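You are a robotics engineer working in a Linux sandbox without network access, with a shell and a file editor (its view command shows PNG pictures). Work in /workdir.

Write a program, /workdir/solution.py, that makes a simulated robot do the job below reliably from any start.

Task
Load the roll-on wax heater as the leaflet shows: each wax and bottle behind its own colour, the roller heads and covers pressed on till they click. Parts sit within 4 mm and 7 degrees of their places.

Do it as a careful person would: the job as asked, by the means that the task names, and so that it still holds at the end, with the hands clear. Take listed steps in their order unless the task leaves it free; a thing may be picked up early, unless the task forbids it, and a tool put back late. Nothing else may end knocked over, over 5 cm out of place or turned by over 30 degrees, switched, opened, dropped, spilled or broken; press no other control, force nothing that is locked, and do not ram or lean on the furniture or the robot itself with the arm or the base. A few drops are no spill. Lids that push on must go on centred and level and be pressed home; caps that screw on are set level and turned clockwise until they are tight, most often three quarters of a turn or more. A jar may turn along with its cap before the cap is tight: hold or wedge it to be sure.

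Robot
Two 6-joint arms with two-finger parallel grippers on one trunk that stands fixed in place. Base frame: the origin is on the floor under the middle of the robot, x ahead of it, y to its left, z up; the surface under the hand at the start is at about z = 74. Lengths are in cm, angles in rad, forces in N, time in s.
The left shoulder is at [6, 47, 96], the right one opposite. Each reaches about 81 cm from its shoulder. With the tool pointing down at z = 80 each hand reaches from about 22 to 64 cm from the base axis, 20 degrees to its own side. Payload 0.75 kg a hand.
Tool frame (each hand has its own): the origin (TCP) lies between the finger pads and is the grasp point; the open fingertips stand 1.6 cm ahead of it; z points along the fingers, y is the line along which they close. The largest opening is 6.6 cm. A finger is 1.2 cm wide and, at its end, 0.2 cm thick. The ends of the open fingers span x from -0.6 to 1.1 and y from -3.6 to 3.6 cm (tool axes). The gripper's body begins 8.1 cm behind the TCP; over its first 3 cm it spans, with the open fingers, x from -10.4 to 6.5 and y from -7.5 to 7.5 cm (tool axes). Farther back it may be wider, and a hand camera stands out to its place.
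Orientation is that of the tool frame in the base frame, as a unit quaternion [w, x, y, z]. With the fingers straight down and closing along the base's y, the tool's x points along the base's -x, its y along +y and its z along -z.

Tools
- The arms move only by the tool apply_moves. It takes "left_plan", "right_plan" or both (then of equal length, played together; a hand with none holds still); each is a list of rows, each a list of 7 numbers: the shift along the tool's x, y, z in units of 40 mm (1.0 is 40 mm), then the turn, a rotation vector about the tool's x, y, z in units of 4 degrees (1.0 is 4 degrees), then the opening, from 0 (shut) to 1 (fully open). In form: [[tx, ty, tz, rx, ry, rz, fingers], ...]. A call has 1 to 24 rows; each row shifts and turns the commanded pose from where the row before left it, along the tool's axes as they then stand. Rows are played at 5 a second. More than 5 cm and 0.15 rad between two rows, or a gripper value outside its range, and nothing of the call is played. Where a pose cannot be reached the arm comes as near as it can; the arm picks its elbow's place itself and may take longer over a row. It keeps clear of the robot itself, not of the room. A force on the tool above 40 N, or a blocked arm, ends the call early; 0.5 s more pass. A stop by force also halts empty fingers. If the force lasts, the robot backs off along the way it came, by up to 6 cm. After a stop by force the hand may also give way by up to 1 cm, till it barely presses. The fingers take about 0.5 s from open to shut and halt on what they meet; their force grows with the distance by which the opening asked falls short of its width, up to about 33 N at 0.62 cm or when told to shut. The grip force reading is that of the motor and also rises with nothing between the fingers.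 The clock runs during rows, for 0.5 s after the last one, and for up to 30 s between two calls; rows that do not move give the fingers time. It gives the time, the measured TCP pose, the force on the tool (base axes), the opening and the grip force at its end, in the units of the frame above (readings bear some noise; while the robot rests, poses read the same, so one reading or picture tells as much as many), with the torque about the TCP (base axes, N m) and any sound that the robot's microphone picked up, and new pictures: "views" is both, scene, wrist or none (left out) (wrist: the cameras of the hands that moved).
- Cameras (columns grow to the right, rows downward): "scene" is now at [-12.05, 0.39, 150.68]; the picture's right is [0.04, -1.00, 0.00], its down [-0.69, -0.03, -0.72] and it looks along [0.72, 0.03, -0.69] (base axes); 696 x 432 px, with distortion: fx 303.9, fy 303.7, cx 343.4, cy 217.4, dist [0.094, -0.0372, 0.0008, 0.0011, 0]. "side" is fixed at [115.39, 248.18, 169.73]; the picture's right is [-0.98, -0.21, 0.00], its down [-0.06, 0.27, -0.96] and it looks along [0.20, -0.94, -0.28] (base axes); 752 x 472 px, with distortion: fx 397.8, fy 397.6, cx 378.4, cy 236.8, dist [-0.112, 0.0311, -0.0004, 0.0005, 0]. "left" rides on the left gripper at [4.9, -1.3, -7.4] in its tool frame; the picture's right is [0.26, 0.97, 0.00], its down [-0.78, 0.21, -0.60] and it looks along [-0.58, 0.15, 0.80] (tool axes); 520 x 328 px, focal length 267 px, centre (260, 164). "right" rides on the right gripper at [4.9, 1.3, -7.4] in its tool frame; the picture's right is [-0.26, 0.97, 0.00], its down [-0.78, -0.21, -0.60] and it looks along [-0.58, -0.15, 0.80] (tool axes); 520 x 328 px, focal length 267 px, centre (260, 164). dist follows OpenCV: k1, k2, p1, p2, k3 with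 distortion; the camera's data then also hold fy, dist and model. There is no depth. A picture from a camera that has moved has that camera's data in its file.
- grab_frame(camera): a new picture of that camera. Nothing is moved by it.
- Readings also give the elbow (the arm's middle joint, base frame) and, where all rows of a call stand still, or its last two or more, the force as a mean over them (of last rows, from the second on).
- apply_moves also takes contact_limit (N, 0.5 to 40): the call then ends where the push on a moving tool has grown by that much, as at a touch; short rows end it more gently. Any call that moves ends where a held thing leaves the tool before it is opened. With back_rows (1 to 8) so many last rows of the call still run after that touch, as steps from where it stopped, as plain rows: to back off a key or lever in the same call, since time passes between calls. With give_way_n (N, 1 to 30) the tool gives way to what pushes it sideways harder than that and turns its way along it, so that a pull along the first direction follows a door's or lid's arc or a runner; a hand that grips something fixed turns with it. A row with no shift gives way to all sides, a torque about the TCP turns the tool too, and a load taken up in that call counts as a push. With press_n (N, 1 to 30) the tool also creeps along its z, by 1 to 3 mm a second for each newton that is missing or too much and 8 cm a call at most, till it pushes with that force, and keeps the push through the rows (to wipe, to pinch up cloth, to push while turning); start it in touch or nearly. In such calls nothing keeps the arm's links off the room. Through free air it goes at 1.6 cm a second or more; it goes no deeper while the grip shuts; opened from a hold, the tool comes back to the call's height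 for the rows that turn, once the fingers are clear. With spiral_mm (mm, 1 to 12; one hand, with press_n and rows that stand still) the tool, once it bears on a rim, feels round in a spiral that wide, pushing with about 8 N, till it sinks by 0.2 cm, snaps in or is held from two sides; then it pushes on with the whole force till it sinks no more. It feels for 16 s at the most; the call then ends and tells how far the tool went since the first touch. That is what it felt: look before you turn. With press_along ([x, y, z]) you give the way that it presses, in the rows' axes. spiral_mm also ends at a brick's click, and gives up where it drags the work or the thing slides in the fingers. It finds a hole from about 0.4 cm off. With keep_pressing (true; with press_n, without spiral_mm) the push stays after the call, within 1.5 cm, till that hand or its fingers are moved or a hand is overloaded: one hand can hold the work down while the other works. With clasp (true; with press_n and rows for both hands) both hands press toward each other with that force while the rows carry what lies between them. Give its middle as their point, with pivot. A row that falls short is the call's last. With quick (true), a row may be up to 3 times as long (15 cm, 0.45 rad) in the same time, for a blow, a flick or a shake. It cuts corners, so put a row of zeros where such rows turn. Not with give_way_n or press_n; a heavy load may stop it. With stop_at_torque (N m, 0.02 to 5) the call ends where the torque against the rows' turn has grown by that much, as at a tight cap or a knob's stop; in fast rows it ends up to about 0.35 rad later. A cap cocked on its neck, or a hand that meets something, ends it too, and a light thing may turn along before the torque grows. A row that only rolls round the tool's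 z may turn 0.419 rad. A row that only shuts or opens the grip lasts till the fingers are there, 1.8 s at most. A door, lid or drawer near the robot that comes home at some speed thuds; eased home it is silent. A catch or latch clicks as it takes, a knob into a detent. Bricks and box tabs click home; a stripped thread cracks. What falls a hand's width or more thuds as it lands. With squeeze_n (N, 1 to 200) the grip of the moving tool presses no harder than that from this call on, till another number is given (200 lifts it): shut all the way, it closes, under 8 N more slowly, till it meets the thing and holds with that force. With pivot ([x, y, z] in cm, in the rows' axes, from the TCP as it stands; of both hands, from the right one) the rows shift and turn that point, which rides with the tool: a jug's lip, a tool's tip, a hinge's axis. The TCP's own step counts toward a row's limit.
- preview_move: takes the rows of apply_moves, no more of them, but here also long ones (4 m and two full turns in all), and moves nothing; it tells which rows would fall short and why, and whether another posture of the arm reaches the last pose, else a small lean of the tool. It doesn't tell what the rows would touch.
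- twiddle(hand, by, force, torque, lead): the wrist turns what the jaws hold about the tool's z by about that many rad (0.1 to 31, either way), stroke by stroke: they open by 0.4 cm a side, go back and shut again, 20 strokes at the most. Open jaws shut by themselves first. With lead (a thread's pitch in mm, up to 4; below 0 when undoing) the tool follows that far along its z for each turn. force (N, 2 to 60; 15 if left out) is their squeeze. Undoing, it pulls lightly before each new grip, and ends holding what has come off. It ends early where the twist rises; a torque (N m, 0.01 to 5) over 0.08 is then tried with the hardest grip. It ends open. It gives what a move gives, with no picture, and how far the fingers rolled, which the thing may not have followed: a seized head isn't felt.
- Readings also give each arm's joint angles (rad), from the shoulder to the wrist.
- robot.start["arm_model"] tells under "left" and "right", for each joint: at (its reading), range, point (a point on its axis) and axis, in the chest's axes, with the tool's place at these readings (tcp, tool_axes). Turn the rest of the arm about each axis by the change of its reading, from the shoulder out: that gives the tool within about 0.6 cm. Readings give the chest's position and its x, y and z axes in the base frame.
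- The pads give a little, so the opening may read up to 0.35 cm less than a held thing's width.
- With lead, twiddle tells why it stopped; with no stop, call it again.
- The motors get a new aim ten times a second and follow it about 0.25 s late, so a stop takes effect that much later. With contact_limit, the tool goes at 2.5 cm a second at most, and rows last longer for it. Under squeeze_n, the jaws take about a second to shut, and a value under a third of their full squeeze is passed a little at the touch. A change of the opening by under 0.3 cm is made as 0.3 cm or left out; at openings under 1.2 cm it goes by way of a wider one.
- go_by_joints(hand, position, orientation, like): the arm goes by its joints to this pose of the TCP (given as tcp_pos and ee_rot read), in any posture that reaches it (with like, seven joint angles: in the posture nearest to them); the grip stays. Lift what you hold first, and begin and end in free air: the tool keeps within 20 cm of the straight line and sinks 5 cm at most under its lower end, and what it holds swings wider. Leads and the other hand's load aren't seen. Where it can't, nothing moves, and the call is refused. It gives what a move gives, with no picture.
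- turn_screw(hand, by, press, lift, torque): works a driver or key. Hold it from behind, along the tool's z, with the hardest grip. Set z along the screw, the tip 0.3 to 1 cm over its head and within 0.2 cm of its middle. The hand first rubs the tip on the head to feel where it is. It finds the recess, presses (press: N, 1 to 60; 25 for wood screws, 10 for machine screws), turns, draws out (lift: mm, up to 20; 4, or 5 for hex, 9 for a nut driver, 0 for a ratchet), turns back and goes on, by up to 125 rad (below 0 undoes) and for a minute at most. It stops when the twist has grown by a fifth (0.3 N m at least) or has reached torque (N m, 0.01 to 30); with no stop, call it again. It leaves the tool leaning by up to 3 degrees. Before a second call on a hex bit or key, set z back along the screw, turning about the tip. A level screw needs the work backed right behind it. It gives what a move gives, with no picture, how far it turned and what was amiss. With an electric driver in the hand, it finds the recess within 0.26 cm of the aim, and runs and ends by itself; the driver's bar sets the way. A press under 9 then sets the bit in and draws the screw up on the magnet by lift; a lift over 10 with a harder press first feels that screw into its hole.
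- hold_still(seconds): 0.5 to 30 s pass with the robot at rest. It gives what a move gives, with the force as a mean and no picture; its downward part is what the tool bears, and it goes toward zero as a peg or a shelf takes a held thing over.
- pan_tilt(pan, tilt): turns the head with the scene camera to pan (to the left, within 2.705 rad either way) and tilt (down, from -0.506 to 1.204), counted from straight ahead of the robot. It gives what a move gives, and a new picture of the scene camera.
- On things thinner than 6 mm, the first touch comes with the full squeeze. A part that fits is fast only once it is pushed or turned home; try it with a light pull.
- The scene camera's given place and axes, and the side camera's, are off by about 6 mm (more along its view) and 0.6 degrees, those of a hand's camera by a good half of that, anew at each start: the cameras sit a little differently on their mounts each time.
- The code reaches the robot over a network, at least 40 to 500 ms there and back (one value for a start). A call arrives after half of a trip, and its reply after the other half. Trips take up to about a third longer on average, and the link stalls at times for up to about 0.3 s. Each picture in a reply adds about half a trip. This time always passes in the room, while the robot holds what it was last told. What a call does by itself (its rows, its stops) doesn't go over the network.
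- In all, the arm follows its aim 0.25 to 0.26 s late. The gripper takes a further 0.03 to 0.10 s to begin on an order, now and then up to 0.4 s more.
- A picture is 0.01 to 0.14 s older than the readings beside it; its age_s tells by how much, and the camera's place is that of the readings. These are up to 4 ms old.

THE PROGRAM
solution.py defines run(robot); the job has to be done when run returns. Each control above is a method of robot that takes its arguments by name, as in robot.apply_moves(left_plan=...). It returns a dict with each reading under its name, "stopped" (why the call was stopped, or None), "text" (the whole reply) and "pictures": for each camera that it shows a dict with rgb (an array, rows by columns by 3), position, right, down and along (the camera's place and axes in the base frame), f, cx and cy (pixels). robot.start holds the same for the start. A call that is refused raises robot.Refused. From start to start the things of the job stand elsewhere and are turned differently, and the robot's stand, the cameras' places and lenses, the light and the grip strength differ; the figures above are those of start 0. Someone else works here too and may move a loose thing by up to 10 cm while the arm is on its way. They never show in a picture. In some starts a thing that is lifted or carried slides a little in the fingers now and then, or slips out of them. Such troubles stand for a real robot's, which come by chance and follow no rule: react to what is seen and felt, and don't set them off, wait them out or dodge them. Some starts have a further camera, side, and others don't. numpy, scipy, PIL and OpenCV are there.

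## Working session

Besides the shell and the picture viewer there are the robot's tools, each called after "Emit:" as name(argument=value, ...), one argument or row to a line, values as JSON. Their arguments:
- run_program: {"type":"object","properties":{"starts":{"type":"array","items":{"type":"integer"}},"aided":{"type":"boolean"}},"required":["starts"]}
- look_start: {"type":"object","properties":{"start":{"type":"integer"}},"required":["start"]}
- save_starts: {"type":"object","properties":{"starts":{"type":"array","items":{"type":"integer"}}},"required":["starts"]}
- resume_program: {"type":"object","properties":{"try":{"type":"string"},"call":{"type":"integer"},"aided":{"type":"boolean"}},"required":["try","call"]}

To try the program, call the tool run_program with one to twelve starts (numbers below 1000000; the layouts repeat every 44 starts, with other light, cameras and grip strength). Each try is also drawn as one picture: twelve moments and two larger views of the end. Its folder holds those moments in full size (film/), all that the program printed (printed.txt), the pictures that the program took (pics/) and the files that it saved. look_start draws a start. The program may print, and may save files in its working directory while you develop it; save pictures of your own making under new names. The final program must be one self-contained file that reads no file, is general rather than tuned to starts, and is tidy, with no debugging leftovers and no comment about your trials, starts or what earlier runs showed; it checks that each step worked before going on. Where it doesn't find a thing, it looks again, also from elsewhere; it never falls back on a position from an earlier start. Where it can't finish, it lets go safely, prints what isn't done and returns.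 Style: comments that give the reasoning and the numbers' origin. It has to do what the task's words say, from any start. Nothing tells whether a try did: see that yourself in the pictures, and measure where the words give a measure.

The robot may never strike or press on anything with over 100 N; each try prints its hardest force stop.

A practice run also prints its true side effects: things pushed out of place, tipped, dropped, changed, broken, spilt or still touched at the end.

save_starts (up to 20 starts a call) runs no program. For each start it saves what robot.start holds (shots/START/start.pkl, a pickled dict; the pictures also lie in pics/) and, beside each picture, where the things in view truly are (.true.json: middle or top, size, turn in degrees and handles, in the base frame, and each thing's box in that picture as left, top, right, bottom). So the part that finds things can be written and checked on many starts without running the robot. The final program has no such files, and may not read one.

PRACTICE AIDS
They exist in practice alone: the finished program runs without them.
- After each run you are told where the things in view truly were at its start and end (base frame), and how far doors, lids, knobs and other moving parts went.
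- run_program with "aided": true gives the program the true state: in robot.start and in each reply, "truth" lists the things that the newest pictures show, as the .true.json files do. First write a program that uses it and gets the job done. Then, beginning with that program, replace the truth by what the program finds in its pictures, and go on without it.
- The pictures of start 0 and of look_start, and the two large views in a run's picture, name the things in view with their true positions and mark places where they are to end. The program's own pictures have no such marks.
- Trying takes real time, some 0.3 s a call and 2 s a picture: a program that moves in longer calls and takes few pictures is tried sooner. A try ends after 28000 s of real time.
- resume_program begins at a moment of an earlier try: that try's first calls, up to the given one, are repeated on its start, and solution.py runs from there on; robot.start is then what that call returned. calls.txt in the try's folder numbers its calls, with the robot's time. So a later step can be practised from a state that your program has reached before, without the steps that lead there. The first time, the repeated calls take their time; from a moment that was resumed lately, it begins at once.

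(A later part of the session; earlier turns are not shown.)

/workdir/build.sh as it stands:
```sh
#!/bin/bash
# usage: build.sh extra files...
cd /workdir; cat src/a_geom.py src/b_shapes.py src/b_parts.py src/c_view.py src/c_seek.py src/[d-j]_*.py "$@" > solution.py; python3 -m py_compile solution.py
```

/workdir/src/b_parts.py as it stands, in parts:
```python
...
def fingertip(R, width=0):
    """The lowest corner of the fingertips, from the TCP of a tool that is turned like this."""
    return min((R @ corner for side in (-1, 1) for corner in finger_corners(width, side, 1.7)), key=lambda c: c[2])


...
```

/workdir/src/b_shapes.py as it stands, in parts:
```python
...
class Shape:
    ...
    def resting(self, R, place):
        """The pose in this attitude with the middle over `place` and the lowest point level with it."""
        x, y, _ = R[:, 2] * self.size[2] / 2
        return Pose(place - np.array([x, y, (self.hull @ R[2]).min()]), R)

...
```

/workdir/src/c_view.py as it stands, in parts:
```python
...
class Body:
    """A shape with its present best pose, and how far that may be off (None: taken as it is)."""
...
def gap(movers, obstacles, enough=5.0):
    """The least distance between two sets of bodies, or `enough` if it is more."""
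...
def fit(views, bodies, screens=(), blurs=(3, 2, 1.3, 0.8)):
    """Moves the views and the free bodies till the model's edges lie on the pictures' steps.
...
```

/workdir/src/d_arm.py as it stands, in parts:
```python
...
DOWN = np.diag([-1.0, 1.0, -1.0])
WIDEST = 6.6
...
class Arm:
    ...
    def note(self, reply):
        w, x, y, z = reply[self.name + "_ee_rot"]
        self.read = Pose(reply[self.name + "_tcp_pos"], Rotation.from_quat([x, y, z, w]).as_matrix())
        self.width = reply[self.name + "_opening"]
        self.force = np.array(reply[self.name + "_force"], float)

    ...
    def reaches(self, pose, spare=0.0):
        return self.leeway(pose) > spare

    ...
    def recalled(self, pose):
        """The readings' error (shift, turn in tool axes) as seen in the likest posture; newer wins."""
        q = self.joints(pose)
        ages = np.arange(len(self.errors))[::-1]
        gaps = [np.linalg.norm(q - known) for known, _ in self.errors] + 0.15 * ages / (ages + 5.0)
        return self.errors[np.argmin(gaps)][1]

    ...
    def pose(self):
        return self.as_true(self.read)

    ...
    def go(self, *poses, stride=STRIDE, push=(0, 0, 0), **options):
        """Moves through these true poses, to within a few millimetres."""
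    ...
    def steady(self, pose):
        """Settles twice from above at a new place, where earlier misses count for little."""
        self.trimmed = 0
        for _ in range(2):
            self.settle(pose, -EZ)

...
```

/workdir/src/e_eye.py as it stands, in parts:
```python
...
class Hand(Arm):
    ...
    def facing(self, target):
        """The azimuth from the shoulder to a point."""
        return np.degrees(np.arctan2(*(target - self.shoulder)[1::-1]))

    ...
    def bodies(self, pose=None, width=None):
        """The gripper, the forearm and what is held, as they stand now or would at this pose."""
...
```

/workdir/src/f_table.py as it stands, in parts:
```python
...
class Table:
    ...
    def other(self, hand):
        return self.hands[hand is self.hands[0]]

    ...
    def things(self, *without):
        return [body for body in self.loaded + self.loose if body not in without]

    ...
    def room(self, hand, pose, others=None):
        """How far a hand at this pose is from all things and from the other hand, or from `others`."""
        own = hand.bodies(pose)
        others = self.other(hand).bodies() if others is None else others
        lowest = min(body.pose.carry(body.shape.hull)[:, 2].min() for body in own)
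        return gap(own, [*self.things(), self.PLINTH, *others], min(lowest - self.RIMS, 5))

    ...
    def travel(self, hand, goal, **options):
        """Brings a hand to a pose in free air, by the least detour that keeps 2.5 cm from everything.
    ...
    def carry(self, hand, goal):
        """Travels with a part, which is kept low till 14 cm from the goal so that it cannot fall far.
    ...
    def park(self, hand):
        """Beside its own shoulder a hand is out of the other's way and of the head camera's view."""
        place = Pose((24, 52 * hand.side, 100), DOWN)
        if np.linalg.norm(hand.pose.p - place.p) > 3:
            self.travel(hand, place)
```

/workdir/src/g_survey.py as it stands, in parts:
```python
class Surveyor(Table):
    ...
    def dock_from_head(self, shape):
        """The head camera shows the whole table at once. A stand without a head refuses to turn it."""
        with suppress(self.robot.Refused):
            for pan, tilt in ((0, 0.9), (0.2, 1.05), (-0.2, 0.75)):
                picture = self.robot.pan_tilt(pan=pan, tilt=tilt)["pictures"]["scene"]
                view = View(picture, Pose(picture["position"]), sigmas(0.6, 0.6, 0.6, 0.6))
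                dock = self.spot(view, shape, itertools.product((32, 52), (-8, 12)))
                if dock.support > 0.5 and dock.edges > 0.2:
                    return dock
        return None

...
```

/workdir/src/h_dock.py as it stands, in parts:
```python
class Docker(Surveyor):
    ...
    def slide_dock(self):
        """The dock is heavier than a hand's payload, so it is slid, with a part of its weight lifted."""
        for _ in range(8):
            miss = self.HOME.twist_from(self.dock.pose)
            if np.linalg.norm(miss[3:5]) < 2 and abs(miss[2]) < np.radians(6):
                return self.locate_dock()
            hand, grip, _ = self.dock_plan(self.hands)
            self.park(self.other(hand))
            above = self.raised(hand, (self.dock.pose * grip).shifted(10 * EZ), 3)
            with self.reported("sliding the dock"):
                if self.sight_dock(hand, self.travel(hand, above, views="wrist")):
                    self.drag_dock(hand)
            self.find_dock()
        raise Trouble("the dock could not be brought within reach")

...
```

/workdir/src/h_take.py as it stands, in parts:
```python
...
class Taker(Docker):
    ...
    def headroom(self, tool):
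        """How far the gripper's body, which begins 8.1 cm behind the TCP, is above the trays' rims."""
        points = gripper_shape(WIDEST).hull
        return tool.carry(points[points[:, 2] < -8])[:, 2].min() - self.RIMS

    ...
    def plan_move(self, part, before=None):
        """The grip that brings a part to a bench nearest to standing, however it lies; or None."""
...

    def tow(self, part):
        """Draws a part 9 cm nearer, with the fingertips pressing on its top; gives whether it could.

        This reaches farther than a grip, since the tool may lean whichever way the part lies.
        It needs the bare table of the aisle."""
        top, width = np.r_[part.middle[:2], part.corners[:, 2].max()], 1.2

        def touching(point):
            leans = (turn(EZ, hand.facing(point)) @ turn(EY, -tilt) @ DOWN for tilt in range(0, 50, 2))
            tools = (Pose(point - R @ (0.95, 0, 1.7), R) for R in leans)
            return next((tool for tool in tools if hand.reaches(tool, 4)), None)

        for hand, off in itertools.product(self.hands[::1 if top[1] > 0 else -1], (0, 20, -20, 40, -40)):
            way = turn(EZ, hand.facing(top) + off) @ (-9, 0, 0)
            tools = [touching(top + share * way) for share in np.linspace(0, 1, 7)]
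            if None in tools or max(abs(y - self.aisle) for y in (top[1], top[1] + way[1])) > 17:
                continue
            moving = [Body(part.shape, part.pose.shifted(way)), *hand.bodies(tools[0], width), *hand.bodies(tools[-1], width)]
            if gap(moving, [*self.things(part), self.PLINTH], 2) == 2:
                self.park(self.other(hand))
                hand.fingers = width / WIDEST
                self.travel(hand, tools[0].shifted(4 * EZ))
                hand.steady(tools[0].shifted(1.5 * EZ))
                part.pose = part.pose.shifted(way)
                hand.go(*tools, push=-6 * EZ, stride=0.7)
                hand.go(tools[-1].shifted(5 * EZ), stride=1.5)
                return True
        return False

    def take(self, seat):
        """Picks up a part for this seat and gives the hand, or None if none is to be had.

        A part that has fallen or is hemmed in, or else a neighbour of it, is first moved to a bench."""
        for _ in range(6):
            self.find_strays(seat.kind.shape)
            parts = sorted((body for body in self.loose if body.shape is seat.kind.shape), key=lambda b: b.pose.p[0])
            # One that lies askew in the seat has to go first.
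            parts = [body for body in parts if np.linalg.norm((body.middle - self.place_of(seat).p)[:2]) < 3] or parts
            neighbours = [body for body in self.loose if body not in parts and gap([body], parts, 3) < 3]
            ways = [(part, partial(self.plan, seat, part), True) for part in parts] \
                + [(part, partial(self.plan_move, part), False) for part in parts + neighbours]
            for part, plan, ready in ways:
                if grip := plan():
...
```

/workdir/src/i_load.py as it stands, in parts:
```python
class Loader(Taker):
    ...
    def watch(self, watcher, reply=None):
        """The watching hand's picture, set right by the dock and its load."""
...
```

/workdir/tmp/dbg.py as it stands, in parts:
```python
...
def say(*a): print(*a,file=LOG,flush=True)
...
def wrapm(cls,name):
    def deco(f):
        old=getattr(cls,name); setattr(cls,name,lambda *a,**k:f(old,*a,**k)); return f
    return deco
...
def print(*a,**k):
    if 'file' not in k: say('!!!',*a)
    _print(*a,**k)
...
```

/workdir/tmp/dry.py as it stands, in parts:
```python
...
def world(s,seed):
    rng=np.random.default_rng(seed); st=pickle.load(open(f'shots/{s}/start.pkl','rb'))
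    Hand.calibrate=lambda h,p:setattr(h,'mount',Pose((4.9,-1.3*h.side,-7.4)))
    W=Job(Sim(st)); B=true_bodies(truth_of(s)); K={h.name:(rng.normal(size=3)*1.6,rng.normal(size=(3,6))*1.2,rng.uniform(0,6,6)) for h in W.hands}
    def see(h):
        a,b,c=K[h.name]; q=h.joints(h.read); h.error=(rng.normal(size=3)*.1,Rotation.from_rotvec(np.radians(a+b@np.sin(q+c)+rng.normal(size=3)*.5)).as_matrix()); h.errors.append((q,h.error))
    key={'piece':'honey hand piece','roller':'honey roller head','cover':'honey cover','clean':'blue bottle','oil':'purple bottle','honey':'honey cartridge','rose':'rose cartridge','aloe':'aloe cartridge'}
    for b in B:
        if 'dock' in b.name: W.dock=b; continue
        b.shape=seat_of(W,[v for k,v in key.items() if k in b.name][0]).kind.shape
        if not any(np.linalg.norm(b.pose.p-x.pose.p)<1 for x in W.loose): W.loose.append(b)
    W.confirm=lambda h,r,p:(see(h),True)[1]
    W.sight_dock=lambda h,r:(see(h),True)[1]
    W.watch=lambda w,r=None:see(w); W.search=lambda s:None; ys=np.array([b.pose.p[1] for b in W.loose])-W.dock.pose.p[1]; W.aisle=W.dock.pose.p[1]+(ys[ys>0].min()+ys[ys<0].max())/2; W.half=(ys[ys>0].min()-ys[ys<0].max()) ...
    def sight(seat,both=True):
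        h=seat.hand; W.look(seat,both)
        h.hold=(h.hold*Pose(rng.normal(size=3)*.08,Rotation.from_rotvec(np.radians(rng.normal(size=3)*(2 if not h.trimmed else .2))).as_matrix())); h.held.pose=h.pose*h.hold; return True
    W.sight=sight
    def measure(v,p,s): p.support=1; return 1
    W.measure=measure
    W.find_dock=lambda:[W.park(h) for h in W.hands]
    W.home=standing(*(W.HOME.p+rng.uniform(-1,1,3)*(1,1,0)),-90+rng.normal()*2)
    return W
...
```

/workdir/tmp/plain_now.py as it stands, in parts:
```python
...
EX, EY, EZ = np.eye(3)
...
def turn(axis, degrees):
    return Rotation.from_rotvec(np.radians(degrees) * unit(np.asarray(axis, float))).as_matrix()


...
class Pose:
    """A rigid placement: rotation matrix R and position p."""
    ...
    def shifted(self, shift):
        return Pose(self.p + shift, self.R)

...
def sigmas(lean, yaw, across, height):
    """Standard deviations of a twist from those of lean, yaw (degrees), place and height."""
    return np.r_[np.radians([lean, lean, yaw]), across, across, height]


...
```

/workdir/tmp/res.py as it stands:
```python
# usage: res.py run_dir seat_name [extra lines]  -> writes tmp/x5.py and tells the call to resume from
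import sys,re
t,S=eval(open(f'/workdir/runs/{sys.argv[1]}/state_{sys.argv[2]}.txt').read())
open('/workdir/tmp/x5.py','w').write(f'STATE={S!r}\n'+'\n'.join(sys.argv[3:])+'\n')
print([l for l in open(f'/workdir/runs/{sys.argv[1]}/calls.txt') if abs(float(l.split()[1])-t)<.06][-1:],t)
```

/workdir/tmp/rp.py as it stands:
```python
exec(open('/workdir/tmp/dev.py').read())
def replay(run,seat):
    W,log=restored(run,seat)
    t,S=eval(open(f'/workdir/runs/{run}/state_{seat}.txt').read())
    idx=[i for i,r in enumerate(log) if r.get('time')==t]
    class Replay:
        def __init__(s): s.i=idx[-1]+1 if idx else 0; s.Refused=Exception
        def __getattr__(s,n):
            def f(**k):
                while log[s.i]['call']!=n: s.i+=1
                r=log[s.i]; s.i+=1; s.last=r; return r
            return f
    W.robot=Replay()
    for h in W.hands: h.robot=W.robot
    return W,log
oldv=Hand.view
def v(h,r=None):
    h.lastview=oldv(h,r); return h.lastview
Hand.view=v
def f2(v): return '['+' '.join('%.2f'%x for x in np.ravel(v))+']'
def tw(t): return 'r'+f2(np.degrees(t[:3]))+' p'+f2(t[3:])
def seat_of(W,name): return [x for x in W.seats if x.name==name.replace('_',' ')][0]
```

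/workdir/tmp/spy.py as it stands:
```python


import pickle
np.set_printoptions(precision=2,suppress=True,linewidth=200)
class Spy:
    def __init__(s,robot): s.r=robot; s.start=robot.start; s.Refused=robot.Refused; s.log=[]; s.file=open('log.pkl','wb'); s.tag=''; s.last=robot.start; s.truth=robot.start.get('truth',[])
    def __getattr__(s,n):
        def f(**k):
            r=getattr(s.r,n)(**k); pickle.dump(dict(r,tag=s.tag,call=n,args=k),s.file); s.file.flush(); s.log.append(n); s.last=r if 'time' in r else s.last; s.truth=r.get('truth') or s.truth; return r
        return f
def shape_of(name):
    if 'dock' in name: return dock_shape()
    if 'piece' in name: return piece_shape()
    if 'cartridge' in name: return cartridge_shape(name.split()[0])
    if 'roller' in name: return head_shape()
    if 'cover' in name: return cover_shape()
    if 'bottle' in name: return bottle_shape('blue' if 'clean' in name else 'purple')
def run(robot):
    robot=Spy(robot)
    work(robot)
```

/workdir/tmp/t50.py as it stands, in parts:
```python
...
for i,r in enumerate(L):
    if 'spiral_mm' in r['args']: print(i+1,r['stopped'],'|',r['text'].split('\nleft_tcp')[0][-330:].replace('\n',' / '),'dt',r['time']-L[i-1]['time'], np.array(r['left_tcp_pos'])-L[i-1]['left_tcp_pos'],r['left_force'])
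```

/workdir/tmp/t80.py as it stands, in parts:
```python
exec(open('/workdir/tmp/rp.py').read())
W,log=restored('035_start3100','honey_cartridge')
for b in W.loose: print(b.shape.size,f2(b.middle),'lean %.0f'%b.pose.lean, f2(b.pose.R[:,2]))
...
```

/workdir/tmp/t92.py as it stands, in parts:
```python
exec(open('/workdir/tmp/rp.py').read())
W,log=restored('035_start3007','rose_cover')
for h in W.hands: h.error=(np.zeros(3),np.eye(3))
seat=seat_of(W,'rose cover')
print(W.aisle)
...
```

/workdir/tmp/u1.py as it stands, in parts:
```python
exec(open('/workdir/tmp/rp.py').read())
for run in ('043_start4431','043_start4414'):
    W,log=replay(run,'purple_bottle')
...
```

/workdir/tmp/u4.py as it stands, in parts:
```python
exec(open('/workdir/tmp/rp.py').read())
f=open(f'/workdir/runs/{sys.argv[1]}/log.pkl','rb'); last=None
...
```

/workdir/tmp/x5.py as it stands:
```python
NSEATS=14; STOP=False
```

```bash
cd /workdir; diff -r src_bak_0330 src | head -150; cat src/h_dock.py | head -60
```

```text
diff -r src_bak_0330/c_seek.py src/c_seek.py
49c49,50
<     Where no attitude of rest fits, it may be propped on something: the best is then jostled."""
---
>     It may be propped on something, so the best attitude of rest is turned in steps, also end for
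>     end, while that fits better. If it still fits badly, it is jostled at random."""
65a67,69
>     def worth(body):
>         return (body.support + body.edges - 0.75) * body.shown
> 
67,69c71,74
<                             3.5, screens, loose, 3).pose) for view in views for R in shape.rests), key=merit)
<     for _ in range(12):
<         if best.real or best.colours < 0.5:
---
>                             3.5, screens, loose, 3).pose) for view in views for R in shape.rests), key=worth)
>     middle, before = Pose(shape.size[2] / 2 * EZ), None
>     for _ in range(10):
>         if best is before and best.real or best.colours < 0.35:
71,73c76,83
<         poses = [shape.resting(turn(chance.normal(size=3), chance.uniform(0, 50)) @ best.pose.R,
<                                np.r_[best.middle[:2], place[2] + chance.uniform(0, 0.8)]) for _ in range(30)]
<         best = max([best] + [judged(seek(view, shape, poses, 2.5, screens, loose, 3).pose) for view in views], key=merit)
---
>         if best is before:
>             tries = [shape.resting(turn(chance.normal(size=3), chance.uniform(0, 50)) @ best.pose.R,
>                                    np.r_[best.middle[:2], place[2] + chance.uniform(0, 0.8)]) for _ in range(30)]
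>             poses = [seek(view, shape, tries, 2.5, screens, loose, 3).pose for view in views]
>         else:
>             poses = [best.pose * middle * Pose(R=turn(*step)) * middle.inverse()
>                      for step in [(EX, 180), (EZ, 45), (EZ, -45), *itertools.product((EX, EY, EZ), (-22, 22))]]
>         before, best = best, max([best, *map(judged, poses)], key=worth)
diff -r src_bak_0330/g_survey.py src/g_survey.py
208c208
<         if not part or not part.real or any(clash(part, other) for other in self.things()):
---
>         if not part or not part.real or any(clash(part, other) for other in self.things(self.dock)):
diff -r src_bak_0330/h_take.py src/h_take.py
28c28,29
<         The readings' error in that posture may not be known yet, hence the `spare` degrees.
---
>         Ahead of the grip, the readings' error in that posture and the true hold are not known yet:
>         hence the `spare` degrees for the joints, and a third as many millimetres for the hand.
37c38
<                 if room > 0.5:
---
>                 if room > 0.15 + spare / 30:
diff -r src_bak_0330/i_load.py src/i_load.py
119c119
<         height, push = hand.pose.p[2] - tool.p[2], 0
---
>         height, push, sunk = hand.pose.p[2] - tool.p[2], 0, np.inf
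121,125c121,124
<             aim, left = 0, limit + 3 - hand.force[2]
<             if height > 0.9:
<                 aim, push = max(height - np.clip(left / 10, 0.4, 1.5), 0), max(hand.force[2] - 6, 0)
<             else:
<                 push += min(left, 5)
---
>             left = limit + 3 - hand.force[2]
>             aim = max(height - np.clip(left / 10, 0.4, 1.5), 0) if height > 0.9 else 0
>             # While the part slides, the push is kept. Where it stands or is nearly home, it grows.
>             push = max(hand.force[2] - 6, 0) if height > 0.9 and sunk > 0.2 else push + min(left, 5)
128,129c127,129
<             before, height = height, hand.pose.p[2] - tool.p[2]
<             home = height < 0.3 and before - height < 0.1 if by_height else hand.clicked
---
>             sunk = height - (hand.pose.p[2] - tool.p[2])
>             height -= sunk
>             home = height < 0.3 and sunk < 0.1 if by_height else hand.clicked
131c131
<             if home or height < -0.5 or hand.force[2] > limit and before - height < 0.2:
---
>             if home or height < -0.5 or hand.force[2] > limit and sunk < 0.2:
169a170,172
>             if seat.below and self.sticks(seat):
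>                 self.press(hand, tool(), 35, by_height=not kind.clicks)
>                 break
215a219,232
> 
>     def sticks(self, seat):
>         """Whether the held part sticks in a tight mouth, so that it takes its receiver up with it.
> 
>         It is raised by 1.5 cm for this, which leaves a hand piece within its socket."""
>         hand, receiver, low = seat.hand, seat.below.part, seat.hand.pose
>         hand.go(hand.pulled_in(low.shifted(1.5 * EZ)), stride=0.5)
>         view, = self.look(seat, both=False)
>         view.prior, view.spread = view.frame, sigmas(0.05, 0.05, 0.02, 0.02)
>         stayed, risen = (Body(receiver.shape, receiver.pose.shifted(shift), sigmas(2, 2, 0.15, 0.15))
>                          for shift in (0, hand.pose.p - low.p))
>         for body in (stayed, risen):
>             fit([view], [body], [*self.things(receiver), *hand.bodies()], (3.5, 2.5, 1.6, 1.0))
>         return risen.support > stayed.support


class Docker(Surveyor):
    """Brings the dock to where both arms reach all of it from above, its labels toward the robot."""
    HOME = standing(28, 0, TABLE, -90)

    def dock_way(self, straight):
        """Poses 2 cm or 8 degrees apart: `straight` cm toward the robot, on to the middle between
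        the trays' near ends, where there is room to turn, round, and home."""
        here = self.dock.pose
        x, y = here.p[:2]
        stops = [(x, y, here.yaw)]
        yaw = here.yaw + wrap(self.HOME.yaw - here.yaw)
        if x > 32:
            stops += [(max(x - straight, min(41, x)), y, here.yaw), (min(41, x), self.aisle, here.yaw),
                      (min(41, x), self.aisle, yaw), (28, self.aisle, yaw)]
        stops = np.array(stops + [(*self.HOME.p[:2], yaw)])
        way = [here]
        for a, b in zip(stops, stops[1:]):
            count = int(np.linalg.norm((b - a) / (2, 2, 8)) + 0.9)
            way += [standing(*stop[:2], TABLE, stop[2]) for stop in np.linspace(a, b, count + 1)[1:]]
        return way

    def dock_plan(self, hands):
        """The hand and the grip on a socket that leave the least of the way: (hand, grip, poses).

        Turning the dock by an outer socket would pry the fingers open, so those only tow it."""
        options = []
        for straight, hand, wax, yaw, tilt, tip in itertools.product(
                (0, 9), hands, WAXES, (0, 180), (0, -12, 12, -24, 24, -35, 35), (0, -8, 8)):
            grip = Pose((*SOCKETS[wax], RIM + 0.2 + 0.006 * abs(tilt)),
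                        turn(EZ, yaw) @ turn(EX, tip) @ turn(EY, tilt) @ DOWN)
            # Tilted far toward its long side, the gripper would come down on the dock.
            if grip.R[2, 0] > 0.45 or not hand.reaches(self.dock.pose * grip, 5):
                continue
            way, poses = self.dock_way(straight), []
            for pose in way:
                tool = pose * grip
                if not hand.reaches(tool, 5) or gap(hand.bodies(tool), [*self.loose, self.PLINTH], 1.5) < 1.5 \
                        or poses and np.abs(hand.joints(tool) - hand.joints(poses[-1] * grip)).max() > 0.6 \
                        or wax != "rose" and (len(poses) > 6 or abs(wrap(pose.yaw - way[0].yaw)) > 1):
                    break
                poses.append(pose)
            if len(poses) > min(2, len(way) - 1):
                cost = len(way) - len(poses) + 0.05 * abs(tilt) + 0.4 * abs(tip) + 0.3 * straight + 2 * (wax != "rose")
                options.append((cost, hand, grip, poses))
        if not options:
            raise Trouble("the dock is out of reach")
        return min(options, key=lambda o: o[0])[1:]

    def sight_dock(self, hand, reply):
        """Whether this hand's picture shows the dock where it is thought to be; refines both."""
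        view = hand.view(reply)
        if lock(view, self.loaded, self.loose, reach=3.5) < 0.5:
            return False
        seen = Body(self.dock.shape, self.dock.pose, sigmas(0.05, 1.0, 1.2, 0.03))
        fit([view], [seen], self.things(self.dock), (1.6, 1, 0.8))
        self.move_load(seen.pose)
        hand.learn(view)
        return True
```

```bash
cd /workdir; python3 - <<'EOF'
s=open('src/h_take.py').read()
a=s.index('    def tow(self, part):'); b=s.index('    def take(self, seat):')
new='''    def plan_tow(self, part, width):
        """How to draw a part 9 cm toward a bench over bare table: (hand, tool, shift), or None.

        The tool leans away from the shoulder for reach, or against the way for room."""
        points, benches = part.pose.carry(part.shape.hull), np.array(sum(map(self.benches, self.hands), []))
        top = np.r_[points[points[:, 2] > points[:, 2].max() - 0.4, :2].mean(0), points[:, 2].max()]
        others, options = [*self.things(part), self.PLINTH], []
        for heading in range(0, 360, 15):
            way = turn(EZ, heading) @ (9, 0, 0)
            gain = np.linalg.norm(benches - top, axis=1).min() - np.linalg.norm(benches - top - way, axis=1).min()
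            gaps = [gap([Body(part.shape, part.pose.shifted(share * way))], others, 2) for share in (0, 0.3, 0.6, 1)]
            # The trays begin 38 cm ahead, on either side of the aisle.
            bare = all(x < 35 or abs(y - self.aisle) < 17 for x, y, _ in (top, top + way / 2, top + way))
            if gain > 2 and bare and min(gaps) > gaps[0] - 0.3 and gaps[-1] > 0.5:
                for hand, against, tilt, roll in itertools.product(self.hands, (0, 1), range(0, 50, 4), (0, 180)):
                    R = turn(EZ, heading + 180 if against else hand.facing(top)) @ turn(EY, -tilt) @ turn(EZ, roll) @ DOWN
                    options.append((tilt - 4 * gain - 8 * gaps[1], hand, Pose(top - fingertip(R), R), way))
        for _, hand, tool, way in sorted(options, key=lambda o: o[0]):
            stops = [tool.shifted(4 * EZ), tool, tool.shifted(way), tool.shifted(way + 5 * EZ)]
            if all(hand.reaches(pose, 4) for pose in stops) and self.headroom(tool) > 1 \\
                    and all(gap(hand.bodies(pose, width), others, 1.3) == 1.3 for pose in stops):
                return hand, tool, way
        return None

    def tow(self, part, width=1.2):
        """Draws a part into the open with the fingertips pressing on its top; gives whether it could.

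        This reaches farther than a grip, needs less room, and works however the part lies."""
        plan = self.plan_tow(part, width)
        if plan:
            hand, tool, way = plan
            self.park(self.other(hand))
            hand.fingers = width / WIDEST
            self.travel(hand, tool.shifted(4 * EZ))
            hand.steady(tool.shifted(1.5 * EZ))
            part.pose = part.pose.shifted(way)
            hand.go(*(tool.shifted(share * way) for share in np.linspace(0, 1, 7)), push=-6 * EZ, stride=0.7)
            hand.go(tool.shifted(way + 5 * EZ), stride=1.5)
        return bool(plan)

'''
s=s[:a]+new+s[b:]
s=s.replace('''        for _ in range(6):
            self.find_strays''','''        for _ in range(8):
            self.find_strays''')
open('src/h_take.py','w').write(s)
EOF
cat > tmp/u6.py <<'EOF'
exec(open('/workdir/tmp/rp.py').read())
W,log=replay('043_start4414','honey_cartridge')
seat=seat_of(W,'honey cartridge'); rec=seat.below.part
for n in (168,170,176,205,207,213):
    r=log[n-1]
    if not r.get('pictures'): print(n,'none'); continue
    name=list(r['pictures'])[0]; h=W.hands[name=='right']; o=W.other(h)
    prev=[x for x in log[:n] if 'left_tcp_pos' in x][-1]; h.note(prev); o.note(prev); h.error=h.recalled(h.read)
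    view=W.watch(h,r); view.prior,view.spread=view.frame,sigmas(.05,.05,.02,.02); out=[]
    for rise in (0,0.8,1.2,2.8):
        b=Body(rec.shape,rec.pose.shifted(rise*EZ),sigmas(2,2,.15,.15)); fit([view],[b],[*W.things(rec),*o.bodies()],(3.5,2.5,1.6,1.0)); out.append('%.1f: %.2f (%.2f)'%(rise,b.support,b.pose.p[2]-rec.pose.p[2]))
    print(n,name,out)
del log
for run,st,cases in (('043_start4431','honey_cartridge',[('honey cartridge',turn(EZ,4)@turn(EX,90)@turn(EZ,50),(33.5,11.8)),('honey cartridge',turn(EX,90),(36,0)),('honey cartridge',turn(EX,90),(20,3)),('honey cartridge',turn(EZ,70)@turn(EX,90),(64,0))]),
                     ('043_start4431','rose_cover',[('honey roller head',turn(EZ,80)@turn(EX,111),(20,5)),('honey roller head',turn(EZ,80)@turn(EX,111),(35,2)),('rose cover',turn(EZ,10)@turn(EX,90),(36.5,0)),('rose cover',turn(EZ,80)@turn(EX,90),(36.5,-4)),('blue bottle',turn(EZ,0)@turn(EX,90),(35,2))])):
    W,log=replay(run,st); del log
    for name,R,xy in cases:
        seat=seat_of(W,name); sh=seat.kind.shape; part=Body(sh,sh.resting(R,np.r_[xy,74.0])); W.loose.append(part); t=time.time()
        g=W.plan_move(part); p=W.plan_tow(part,1.2)
        print(st,name,xy,'grip',bool(g),'tow',p and (p[0].name,f2(p[1].p),f2(p[1].R[:,2]),f2(p[2])),'%.1fs'%(time.time()-t)); W.loose.remove(part)
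EOF
python3 tmp/u6.py
```

```text
168 left ['0.0: 0.74 (-0.08)', '0.8: 0.66 (0.60)', '1.2: 0.60 (0.98)', '2.8: 0.43 (2.81)']
170 left ['0.0: 0.73 (-0.06)', '0.8: 0.61 (0.80)', '1.2: 0.60 (1.01)', '2.8: 0.42 (2.71)']
176 left ['0.0: 0.65 (0.04)', '0.8: 0.60 (0.85)', '1.2: 0.59 (1.16)', '2.8: 0.44 (2.91)']
205 left ['0.0: 0.36 (-0.01)', '0.8: 0.42 (0.86)', '1.2: 0.41 (1.18)', '2.8: 0.69 (2.87)']
207 left ['0.0: 0.38 (0.12)', '0.8: 0.42 (0.88)', '1.2: 0.48 (1.36)', '2.8: 0.69 (2.70)']
213 left ['0.0: 0.46 (0.10)', '0.8: 0.66 (1.09)', '1.2: 0.67 (1.36)', '2.8: 0.49 (2.64)']
honey_cartridge honey cartridge (33.5, 11.8) grip False tow ('left', '[34.45 12.32 81.07]', '[0.00 0.00 -1.00]', '[8.69 2.33 0.00]') 0.2s
honey_cartridge honey cartridge (36, 0) grip False tow ('left', '[35.84 0.31 78.12]', '[-0.06 -0.03 -1.00]', '[7.79 4.50 0.00]') 2.6s
honey_cartridge honey cartridge (20, 3) grip False tow None 1.9s
honey_cartridge honey cartridge (64, 0) grip False tow None 0.2s
rose_cover honey roller head (20, 5) grip False tow None 4.6s
rose_cover honey roller head (35, 2) grip True tow ('left', '[34.10 2.13 78.68]', '[-0.41 -0.23 -0.88]', '[7.79 4.50 0.00]') 4.4s
rose_cover rose cover (36.5, 0) grip True tow ('left', '[36.54 0.04 79.53]', '[-0.15 -0.15 -0.98]', '[6.36 6.36 0.00]') 3.9s
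rose_cover rose cover (36.5, -4) grip False tow ('right', '[36.76 -4.15 79.50]', '[-0.30 0.17 -0.94]', '[7.79 -4.50 0.00]') 3.7s
rose_cover blue bottle (35, 2) grip False tow ('left', '[35.26 3.00 78.77]', '[-0.30 -0.17 -0.94]', '[7.79 4.50 0.00]') 3.3s
```

```bash
cd /workdir; cat > tmp/u7.py <<'EOF'
exec(open('/workdir/tmp/rp.py').read())
W,log=replay('043_start4431','honey_cartridge'); del log
print('aisle',W.aisle)
sh=seat_of(W,'honey cartridge').kind.shape
for xy in ((54,0),(57,0),(60,0),(62,0),(64,0),(64,8),(67,10),(66,-10)):
    part=Body(sh,sh.resting(turn(EZ,70)@turn(EX,90),np.r_[xy,74.0])); W.loose.append(part)
    p=W.plan_tow(part,1.2); top=np.r_[xy,76.4]
    old=[(h.name,t) for h in W.hands for t in range(0,50,2) for R in [turn(EZ,h.facing(top))@turn(EY,-t)@DOWN] if h.reaches(Pose(top-R@(0.95,0,1.7),R),4)][:1]
    print(xy,'grip',bool(W.plan_move(part)),'old',old,'tow',p and (p[0].name,f2(p[1].R[:,2]),f2(p[2]),'%.1f'%W.headroom(p[1]))); W.loose.remove(part)
EOF
python3 tmp/u7.py
```

```text
aisle 3.5266235569634197
(54, 0) grip True old [('left', 28)] tow ('left', '[0.33 -0.33 -0.88]', '[-8.69 2.33 0.00]', '7.2')
(57, 0) grip True old [('left', 36)] tow ('right', '[0.43 0.40 -0.81]', '[-8.69 2.33 0.00]', '5.9')
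(60, 0) grip False old [] tow None
(62, 0) grip False old [] tow None
(64, 0) grip False old [] tow None
(64, 8) grip False old [('left', 38)] tow ('left', '[0.49 -0.33 -0.81]', '[-7.79 -4.50 0.00]', '5.9')
(67, 10) grip False old [] tow None
(66, -10) grip False old [('right', 42)] tow ('right', '[0.55 0.34 -0.77]', '[-6.36 6.36 0.00]', '5.1')
```

```bash
cd /workdir; cat >> tmp/dbg.py <<'EOF'

@wrapm(Loader,'sticks')
def _(old,W,seat):
    r=old(W,seat); say(f'  #{len(W.robot.log)} sticks',r); return r
EOF
cat tmp/w.sh; python3 tmp/res.py 043_start4414 honey_cartridge 'FIRST=4; NSEATS=6'; ./build.sh tmp/spy.py tmp/dbg.py tmp/x5.py
```

```text
#!/bin/bash
# events only
grep -v " miss \| v[123] \|confirm True\|seize plan \|dock \[\|survey\|no longer\|it sank" runs/$1/debug.txt | cut -c1-${W:-165} | awk '{k=$0; gsub(/[-0-9.]+/,"",k); if(k==p && k ~ /SEAT/){next}; p=k; print}'
['159 439.2 s apply_moves\n'] 439.2
```

Emit:
resume_program(
  try="043_start4414",
  call=159,
  aided=true,
)

```text
start 4414: the program ran to its end; ended at 618 s after 84 calls; force stops 0; side effects: none; picture: runs/044_start4414/film.png
truly, at the start (base frame, cm): wax heater dock middle [54.3, 14.2, 75.7], turned -99.0 degrees; wax hand piece middle [51.1, 51.7, 78.7], turned -94.0 degrees; honey wax cartridge middle [58.0, -24.0, 79.7], turned -85.0 degrees; wax hand piece middle [58.0, 51.7, 78.7], turned -91.0 degrees; rose wax cartridge middle [64.9, -24.0, 79.7], turned -89.0 degrees; wax hand piece middle [64.9, 51.7, 78.7], turned -88.0 degrees; aloe wax cartridge middle [51.1, -24.0, 79.7], turned -93.0 degrees; wax cleanser bottle middle [44.2, 52.0, 79.2], turned -100.0 degrees; wax oil bottle middle [44.2, -24.3, 79.2], turned -80.0 degrees; roller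 head middle [44.2, -13.3, 75.8], turned -95.0 degrees; heater cover middle [44.2, 41.0, 77.4], turned -86.0 degrees; roller head middle [51.1, -13.3, 75.8], turned -89.0 degrees; heater cover middle [51.1, 41.0, 77.4], turned -91.0 degrees; roller head middle [58.0, -13.3, 75.8], turned -83.0 degrees; heater cover middle [58.0, 41.0, 77.4], turned -96.0 degrees; wax tray middle [54.5, -18.5, 74.6], turned -90.0 degrees
truly, at the end (base frame, cm): wax heater dock middle [28.0, 1.1, 75.7], turned -87.0 degrees; wax hand piece middle [28.5, 9.2, 79.6], turned 93.0 degrees; honey wax cartridge middle [28.5, 9.1, 81.2], turned -86.0 degrees; wax hand piece middle [28.8, 1.2, 79.6], turned 93.0 degrees; rose wax cartridge middle [28.8, 1.2, 81.3], turned -87.0 degrees; wax hand piece middle [29.2, -6.9, 79.6], turned 93.0 degrees; aloe wax cartridge middle [29.2, -7.0, 81.2], turned -87.0 degrees; wax cleanser bottle middle [44.2, 52.0, 79.2], turned -100.0 degrees; wax oil bottle middle [44.2, -24.3, 79.2], turned -80.0 degrees; roller head middle [44.2, -13.3, 75.8], turned -95.0 degrees; heater cover middle [44.2, 41.0, 77.4], turned -86.0 degrees; roller head middle [51.1, -13.3, 75.8], turned -89.0 degrees; heater cover middle [51.1, 41.0, 77.4], turned -91.0 degrees; roller head middle [58.0, -13.3, 75.8], turned -83.0 degrees; heater cover middle [58.0, 41.0, 77.4], turned -96.0 degrees; heater tray middle [54.5, 46.5, 74.6], turned -90.0 degrees
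not done: [] rss MB 248
```

```bash
cd /workdir; sed -n 14,60p runs/044_start4414/debug.txt | cut -c1-170; ls runs/043_start4431/state* runs/043_start4418/state*; python3 tmp/res.py 043_start4431 rose_cartridge 'FIRST=4; NSEATS=5'; ./build.sh tmp/spy.py tmp/dbg.py tmp/x5.py
```

```text
   #17 v1 mid [-7.96 0.83 15.57] foot [-7.97 0.87 10.27] yaw 0.7 lean 0.5 sup 0.76/97 true mid [-8.16 0.93 15.60] yaw 0 tilt 1 | chg r[0.06 -0.22 0.01] p[-0.03 -0.09 0.05
      #18 r miss r[0.07 -0.10 -0.32] p[0.24 -0.04 0.24] F [2.80 5.90 -0.80] w 2.33 
      #19 r miss r[1.15 -0.44 -0.64] p[0.26 0.03 1.51] F [1.10 3.60 6.30] w 2.33 
      #20 r miss r[1.23 -0.36 -0.62] p[0.22 0.03 1.47] F [-1.10 -0.20 7.40] w 2.33 
      #21 r miss r[1.24 -0.54 -0.49] p[0.09 -0.01 1.42] F [0.20 2.40 14.90] w 2.33 
      #22 r miss r[1.08 -0.60 -0.17] p[0.06 -0.02 1.27] F [-0.10 3.40 16.40] w 2.33 
      #23 r miss r[1.16 -0.68 -0.18] p[0.05 -0.02 1.44] F [1.20 3.50 15.50] w 2.33 
      #24 r miss r[0.93 -0.68 0.31] p[0.02 0.00 1.19] F [0.20 2.20 16.50] w 2.33 
      #25 r miss r[1.09 -0.84 0.29] p[0.01 -0.03 1.44] F [1.20 3.70 15.00] w 2.33 
      #26 r miss r[1.01 -0.76 0.30] p[0.03 -0.05 1.35] F [0.60 2.50 17.50] w 2.33 
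      #27 r miss r[0.26 -0.69 0.32] p[0.02 -0.26 0.62] F [-0.80 3.70 17.80] w 2.33 
      #28 r miss r[0.26 -0.69 0.32] p[0.06 -0.22 0.79] F [-0.90 -1.40 17.00] w 2.33 
      #29 r miss r[0.43 -0.65 0.08] p[0.05 -0.14 0.85] F [0.30 0.80 19.10] w 2.33 
      #30 r miss r[0.09 -0.48 0.03] p[0.06 -0.14 0.36] F [-1.90 -1.30 15.80] w 2.33 
      #31 r miss r[0.66 -0.51 -0.23] p[0.11 -0.09 0.93] F [-1.00 0.40 19.20] w 2.33 
      #32 r miss r[0.17 -0.24 0.07] p[0.09 -0.07 0.35] F [-3.30 -3.40 15.20] w 2.33 
      #33 r miss r[0.58 -0.43 -0.22] p[0.09 -0.04 1.06] F [-0.90 -1.70 19.40] w 2.33 
      #34 r miss r[0.34 -0.38 -0.04] p[0.07 -0.08 0.54] F [-0.40 2.80 17.80] w 2.33 
      #35 r miss r[0.43 -0.46 -0.05] p[0.05 -0.09 0.81] F [-1.00 0.60 18.50] w 2.33 
      #36 r miss r[0.51 -0.54 -0.07] p[0.06 -0.08 0.77] F [-1.50 -0.30 18.60] w 2.33 
      #37 r miss r[0.17 -0.43 0.20] p[0.00 -0.11 0.11] F [0.80 3.00 17.50] w 2.33 
      #38 r miss r[-0.22 -0.54 0.35] p[0.02 -0.18 -0.15] F [-1.20 1.00 22.80] w 2.33 
      #39 r miss r[-0.15 -0.63 0.42] p[0.04 -0.20 -0.18] F [1.20 6.00 33.90] w 2.33 
      #40 r miss r[0.01 -0.11 0.25] p[0.12 -0.28 0.08] F [-1.90 -3.00 -0.30] w 2.33 
      #41 r miss r[-0.08 -0.04 0.35] p[0.16 -0.29 0.10] F [-2.60 -5.30 0.80] w 4.23 
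   #45 v2 mid [-7.94 0.82 7.06] foot [-7.92 0.76 1.76] yaw 1.3 lean 0.7 sup 0.72/71 true mid [-7.96 0.92 7.20] yaw 1 tilt 1 | chg r[-0.34 0.65 0.21] p[-0.22 0.18 -0.17]
#45 SEAT rose cartridge t 526.0 cpu 9
  #45 seize plan right [64.95 -24.07 79.77] lean 0 tool tilt 17 w 2.4/4.2 true [64.9, -24.0, 79.7] tilt 0 yaw -89.0
  #46 confirm True r[0.00 0.00 -0.14] p[-0.04 0.11 0.02] err [0.00 0.00 -0.10] [0.09 1.21 -0.30]
  #47 confirm True r[0.00 -0.00 -0.11] p[-0.01 0.00 0.02] err [0.00 0.00 -0.10] [-0.13 1.13 -0.29]
      #51 r miss r[-0.10 0.90 0.16] p[-0.28 -0.01 -1.03] F [1.50 0.90 -3.60] w 2.34 
      #53 r miss r[-0.26 0.20 0.35] p[-0.39 0.11 -0.26] F [3.30 3.20 -2.40] w 2.34 
      #54 r miss r[0.39 -0.51 0.54] p[-0.44 0.06 0.27] F [2.00 3.40 -0.50] w 2.34 
   #57 v2 mid [1.32 0.31 17.90] foot [1.17 0.62 12.61] yaw 2.5 lean 3.7 sup 0.77/175 true mid [1.22 0.34 17.90] yaw 1 tilt 3 | chg r[1.12 -2.54 1.09] p[0.28 -1.28 -0.04]
      #58 r miss r[-0.76 -0.32 0.49] p[-0.30 0.15 -0.55] F [3.70 8.60 -0.50] w 2.34 
      #59 r miss r[-0.20 -0.24 -0.00] p[-0.00 0.15 -0.12] F [3.60 8.40 -0.40] w 2.34 
      #60 r miss r[-0.20 -0.24 -0.00] p[0.10 -0.06 0.04] F [3.30 7.50 0.10] w 2.34 
      #61 r miss r[0.69 -0.31 -0.02] p[0.05 -0.08 0.47] F [0.90 1.50 0.80] w 2.34 
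      #62 r miss r[0.20 -0.15 -0.17] p[0.09 -0.13 0.25] F [0.60 0.00 -0.40] w 2.34 
   #63 v1 mid [0.13 0.79 15.95] foot [0.10 0.84 10.65] yaw 0.3 lean 0.6 sup 0.69/86 true mid [0.05 0.90 15.90] yaw -1 tilt 0 | chg r[-0.05 -0.09 -0.19] p[0.01 -0.00 0.05]
      #64 r miss r[0.11 -0.09 -0.24] p[0.05 0.04 0.21] F [-1.20 0.30 7.10] w 2.34 
      #65 r miss r[1.01 -0.64 -0.25] p[0.14 0.17 1.34] F [0.60 0.20 17.80] w 2.33 
      #66 r miss r[0.68 -0.48 -0.25] p[0.13 0.19 0.70] F [-0.30 -1.80 16.20] w 2.33 
      #67 r miss r[0.03 -0.17 -0.23] p[0.12 0.15 0.23] F [1.10 1.00 16.00] w 2.33 
      #68 r miss r[0.03 -0.17 -0.23] p[0.12 0.16 0.32] F [1.30 3.20 16.40] w 2.33 
      #69 r miss r[0.03 -0.17 -0.23] p[0.13 0.14 0.38] F [0.00 1.50 19.60] w 2.33 
      #70 r miss r[0.19 -0.17 -0.24] p[0.08 0.07 0.00] F [2.60 4.50 17.90] w 2.33 
runs/043_start4418/state_aloe_cartridge.txt
runs/043_start4418/state_aloe_cover.txt
runs/043_start4418/state_aloe_hand_piece.txt
runs/043_start4418/state_aloe_roller_head.txt
runs/043_start4418/state_blue_bottle.txt
runs/043_start4418/state_honey_cartridge.txt
runs/043_start4418/state_honey_hand_piece.txt
runs/043_start4418/state_honey_roller_head.txt
runs/043_start4418/state_honey_roller_head2.txt
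runs/043_start4418/state_purple_bottle.txt
runs/043_start4418/state_rose_cartridge.txt
runs/043_start4418/state_rose_cover.txt
runs/043_start4418/state_rose_hand_piece.txt
runs/043_start4418/state_rose_roller_head.txt
runs/043_start4431/state_aloe_cartridge.txt
runs/043_start4431/state_aloe_cover.txt
runs/043_start4431/state_aloe_hand_piece.txt
runs/043_start4431/state_aloe_roller_head.txt
runs/043_start4431/state_blue_bottle.txt
runs/043_start4431/state_honey_cartridge.txt
runs/043_start4431/state_honey_cartridge2.txt
runs/043_start4431/state_honey_hand_piece.txt
runs/043_start4431/state_purple_bottle.txt
runs/043_start4431/state_rose_cartridge.txt
runs/043_start4431/state_rose_cover.txt
runs/043_start4431/state_rose_hand_piece.txt
runs/043_start4431/state_rose_roller_head.txt
['396 1536.9 s apply_moves\n'] 1536.9
```

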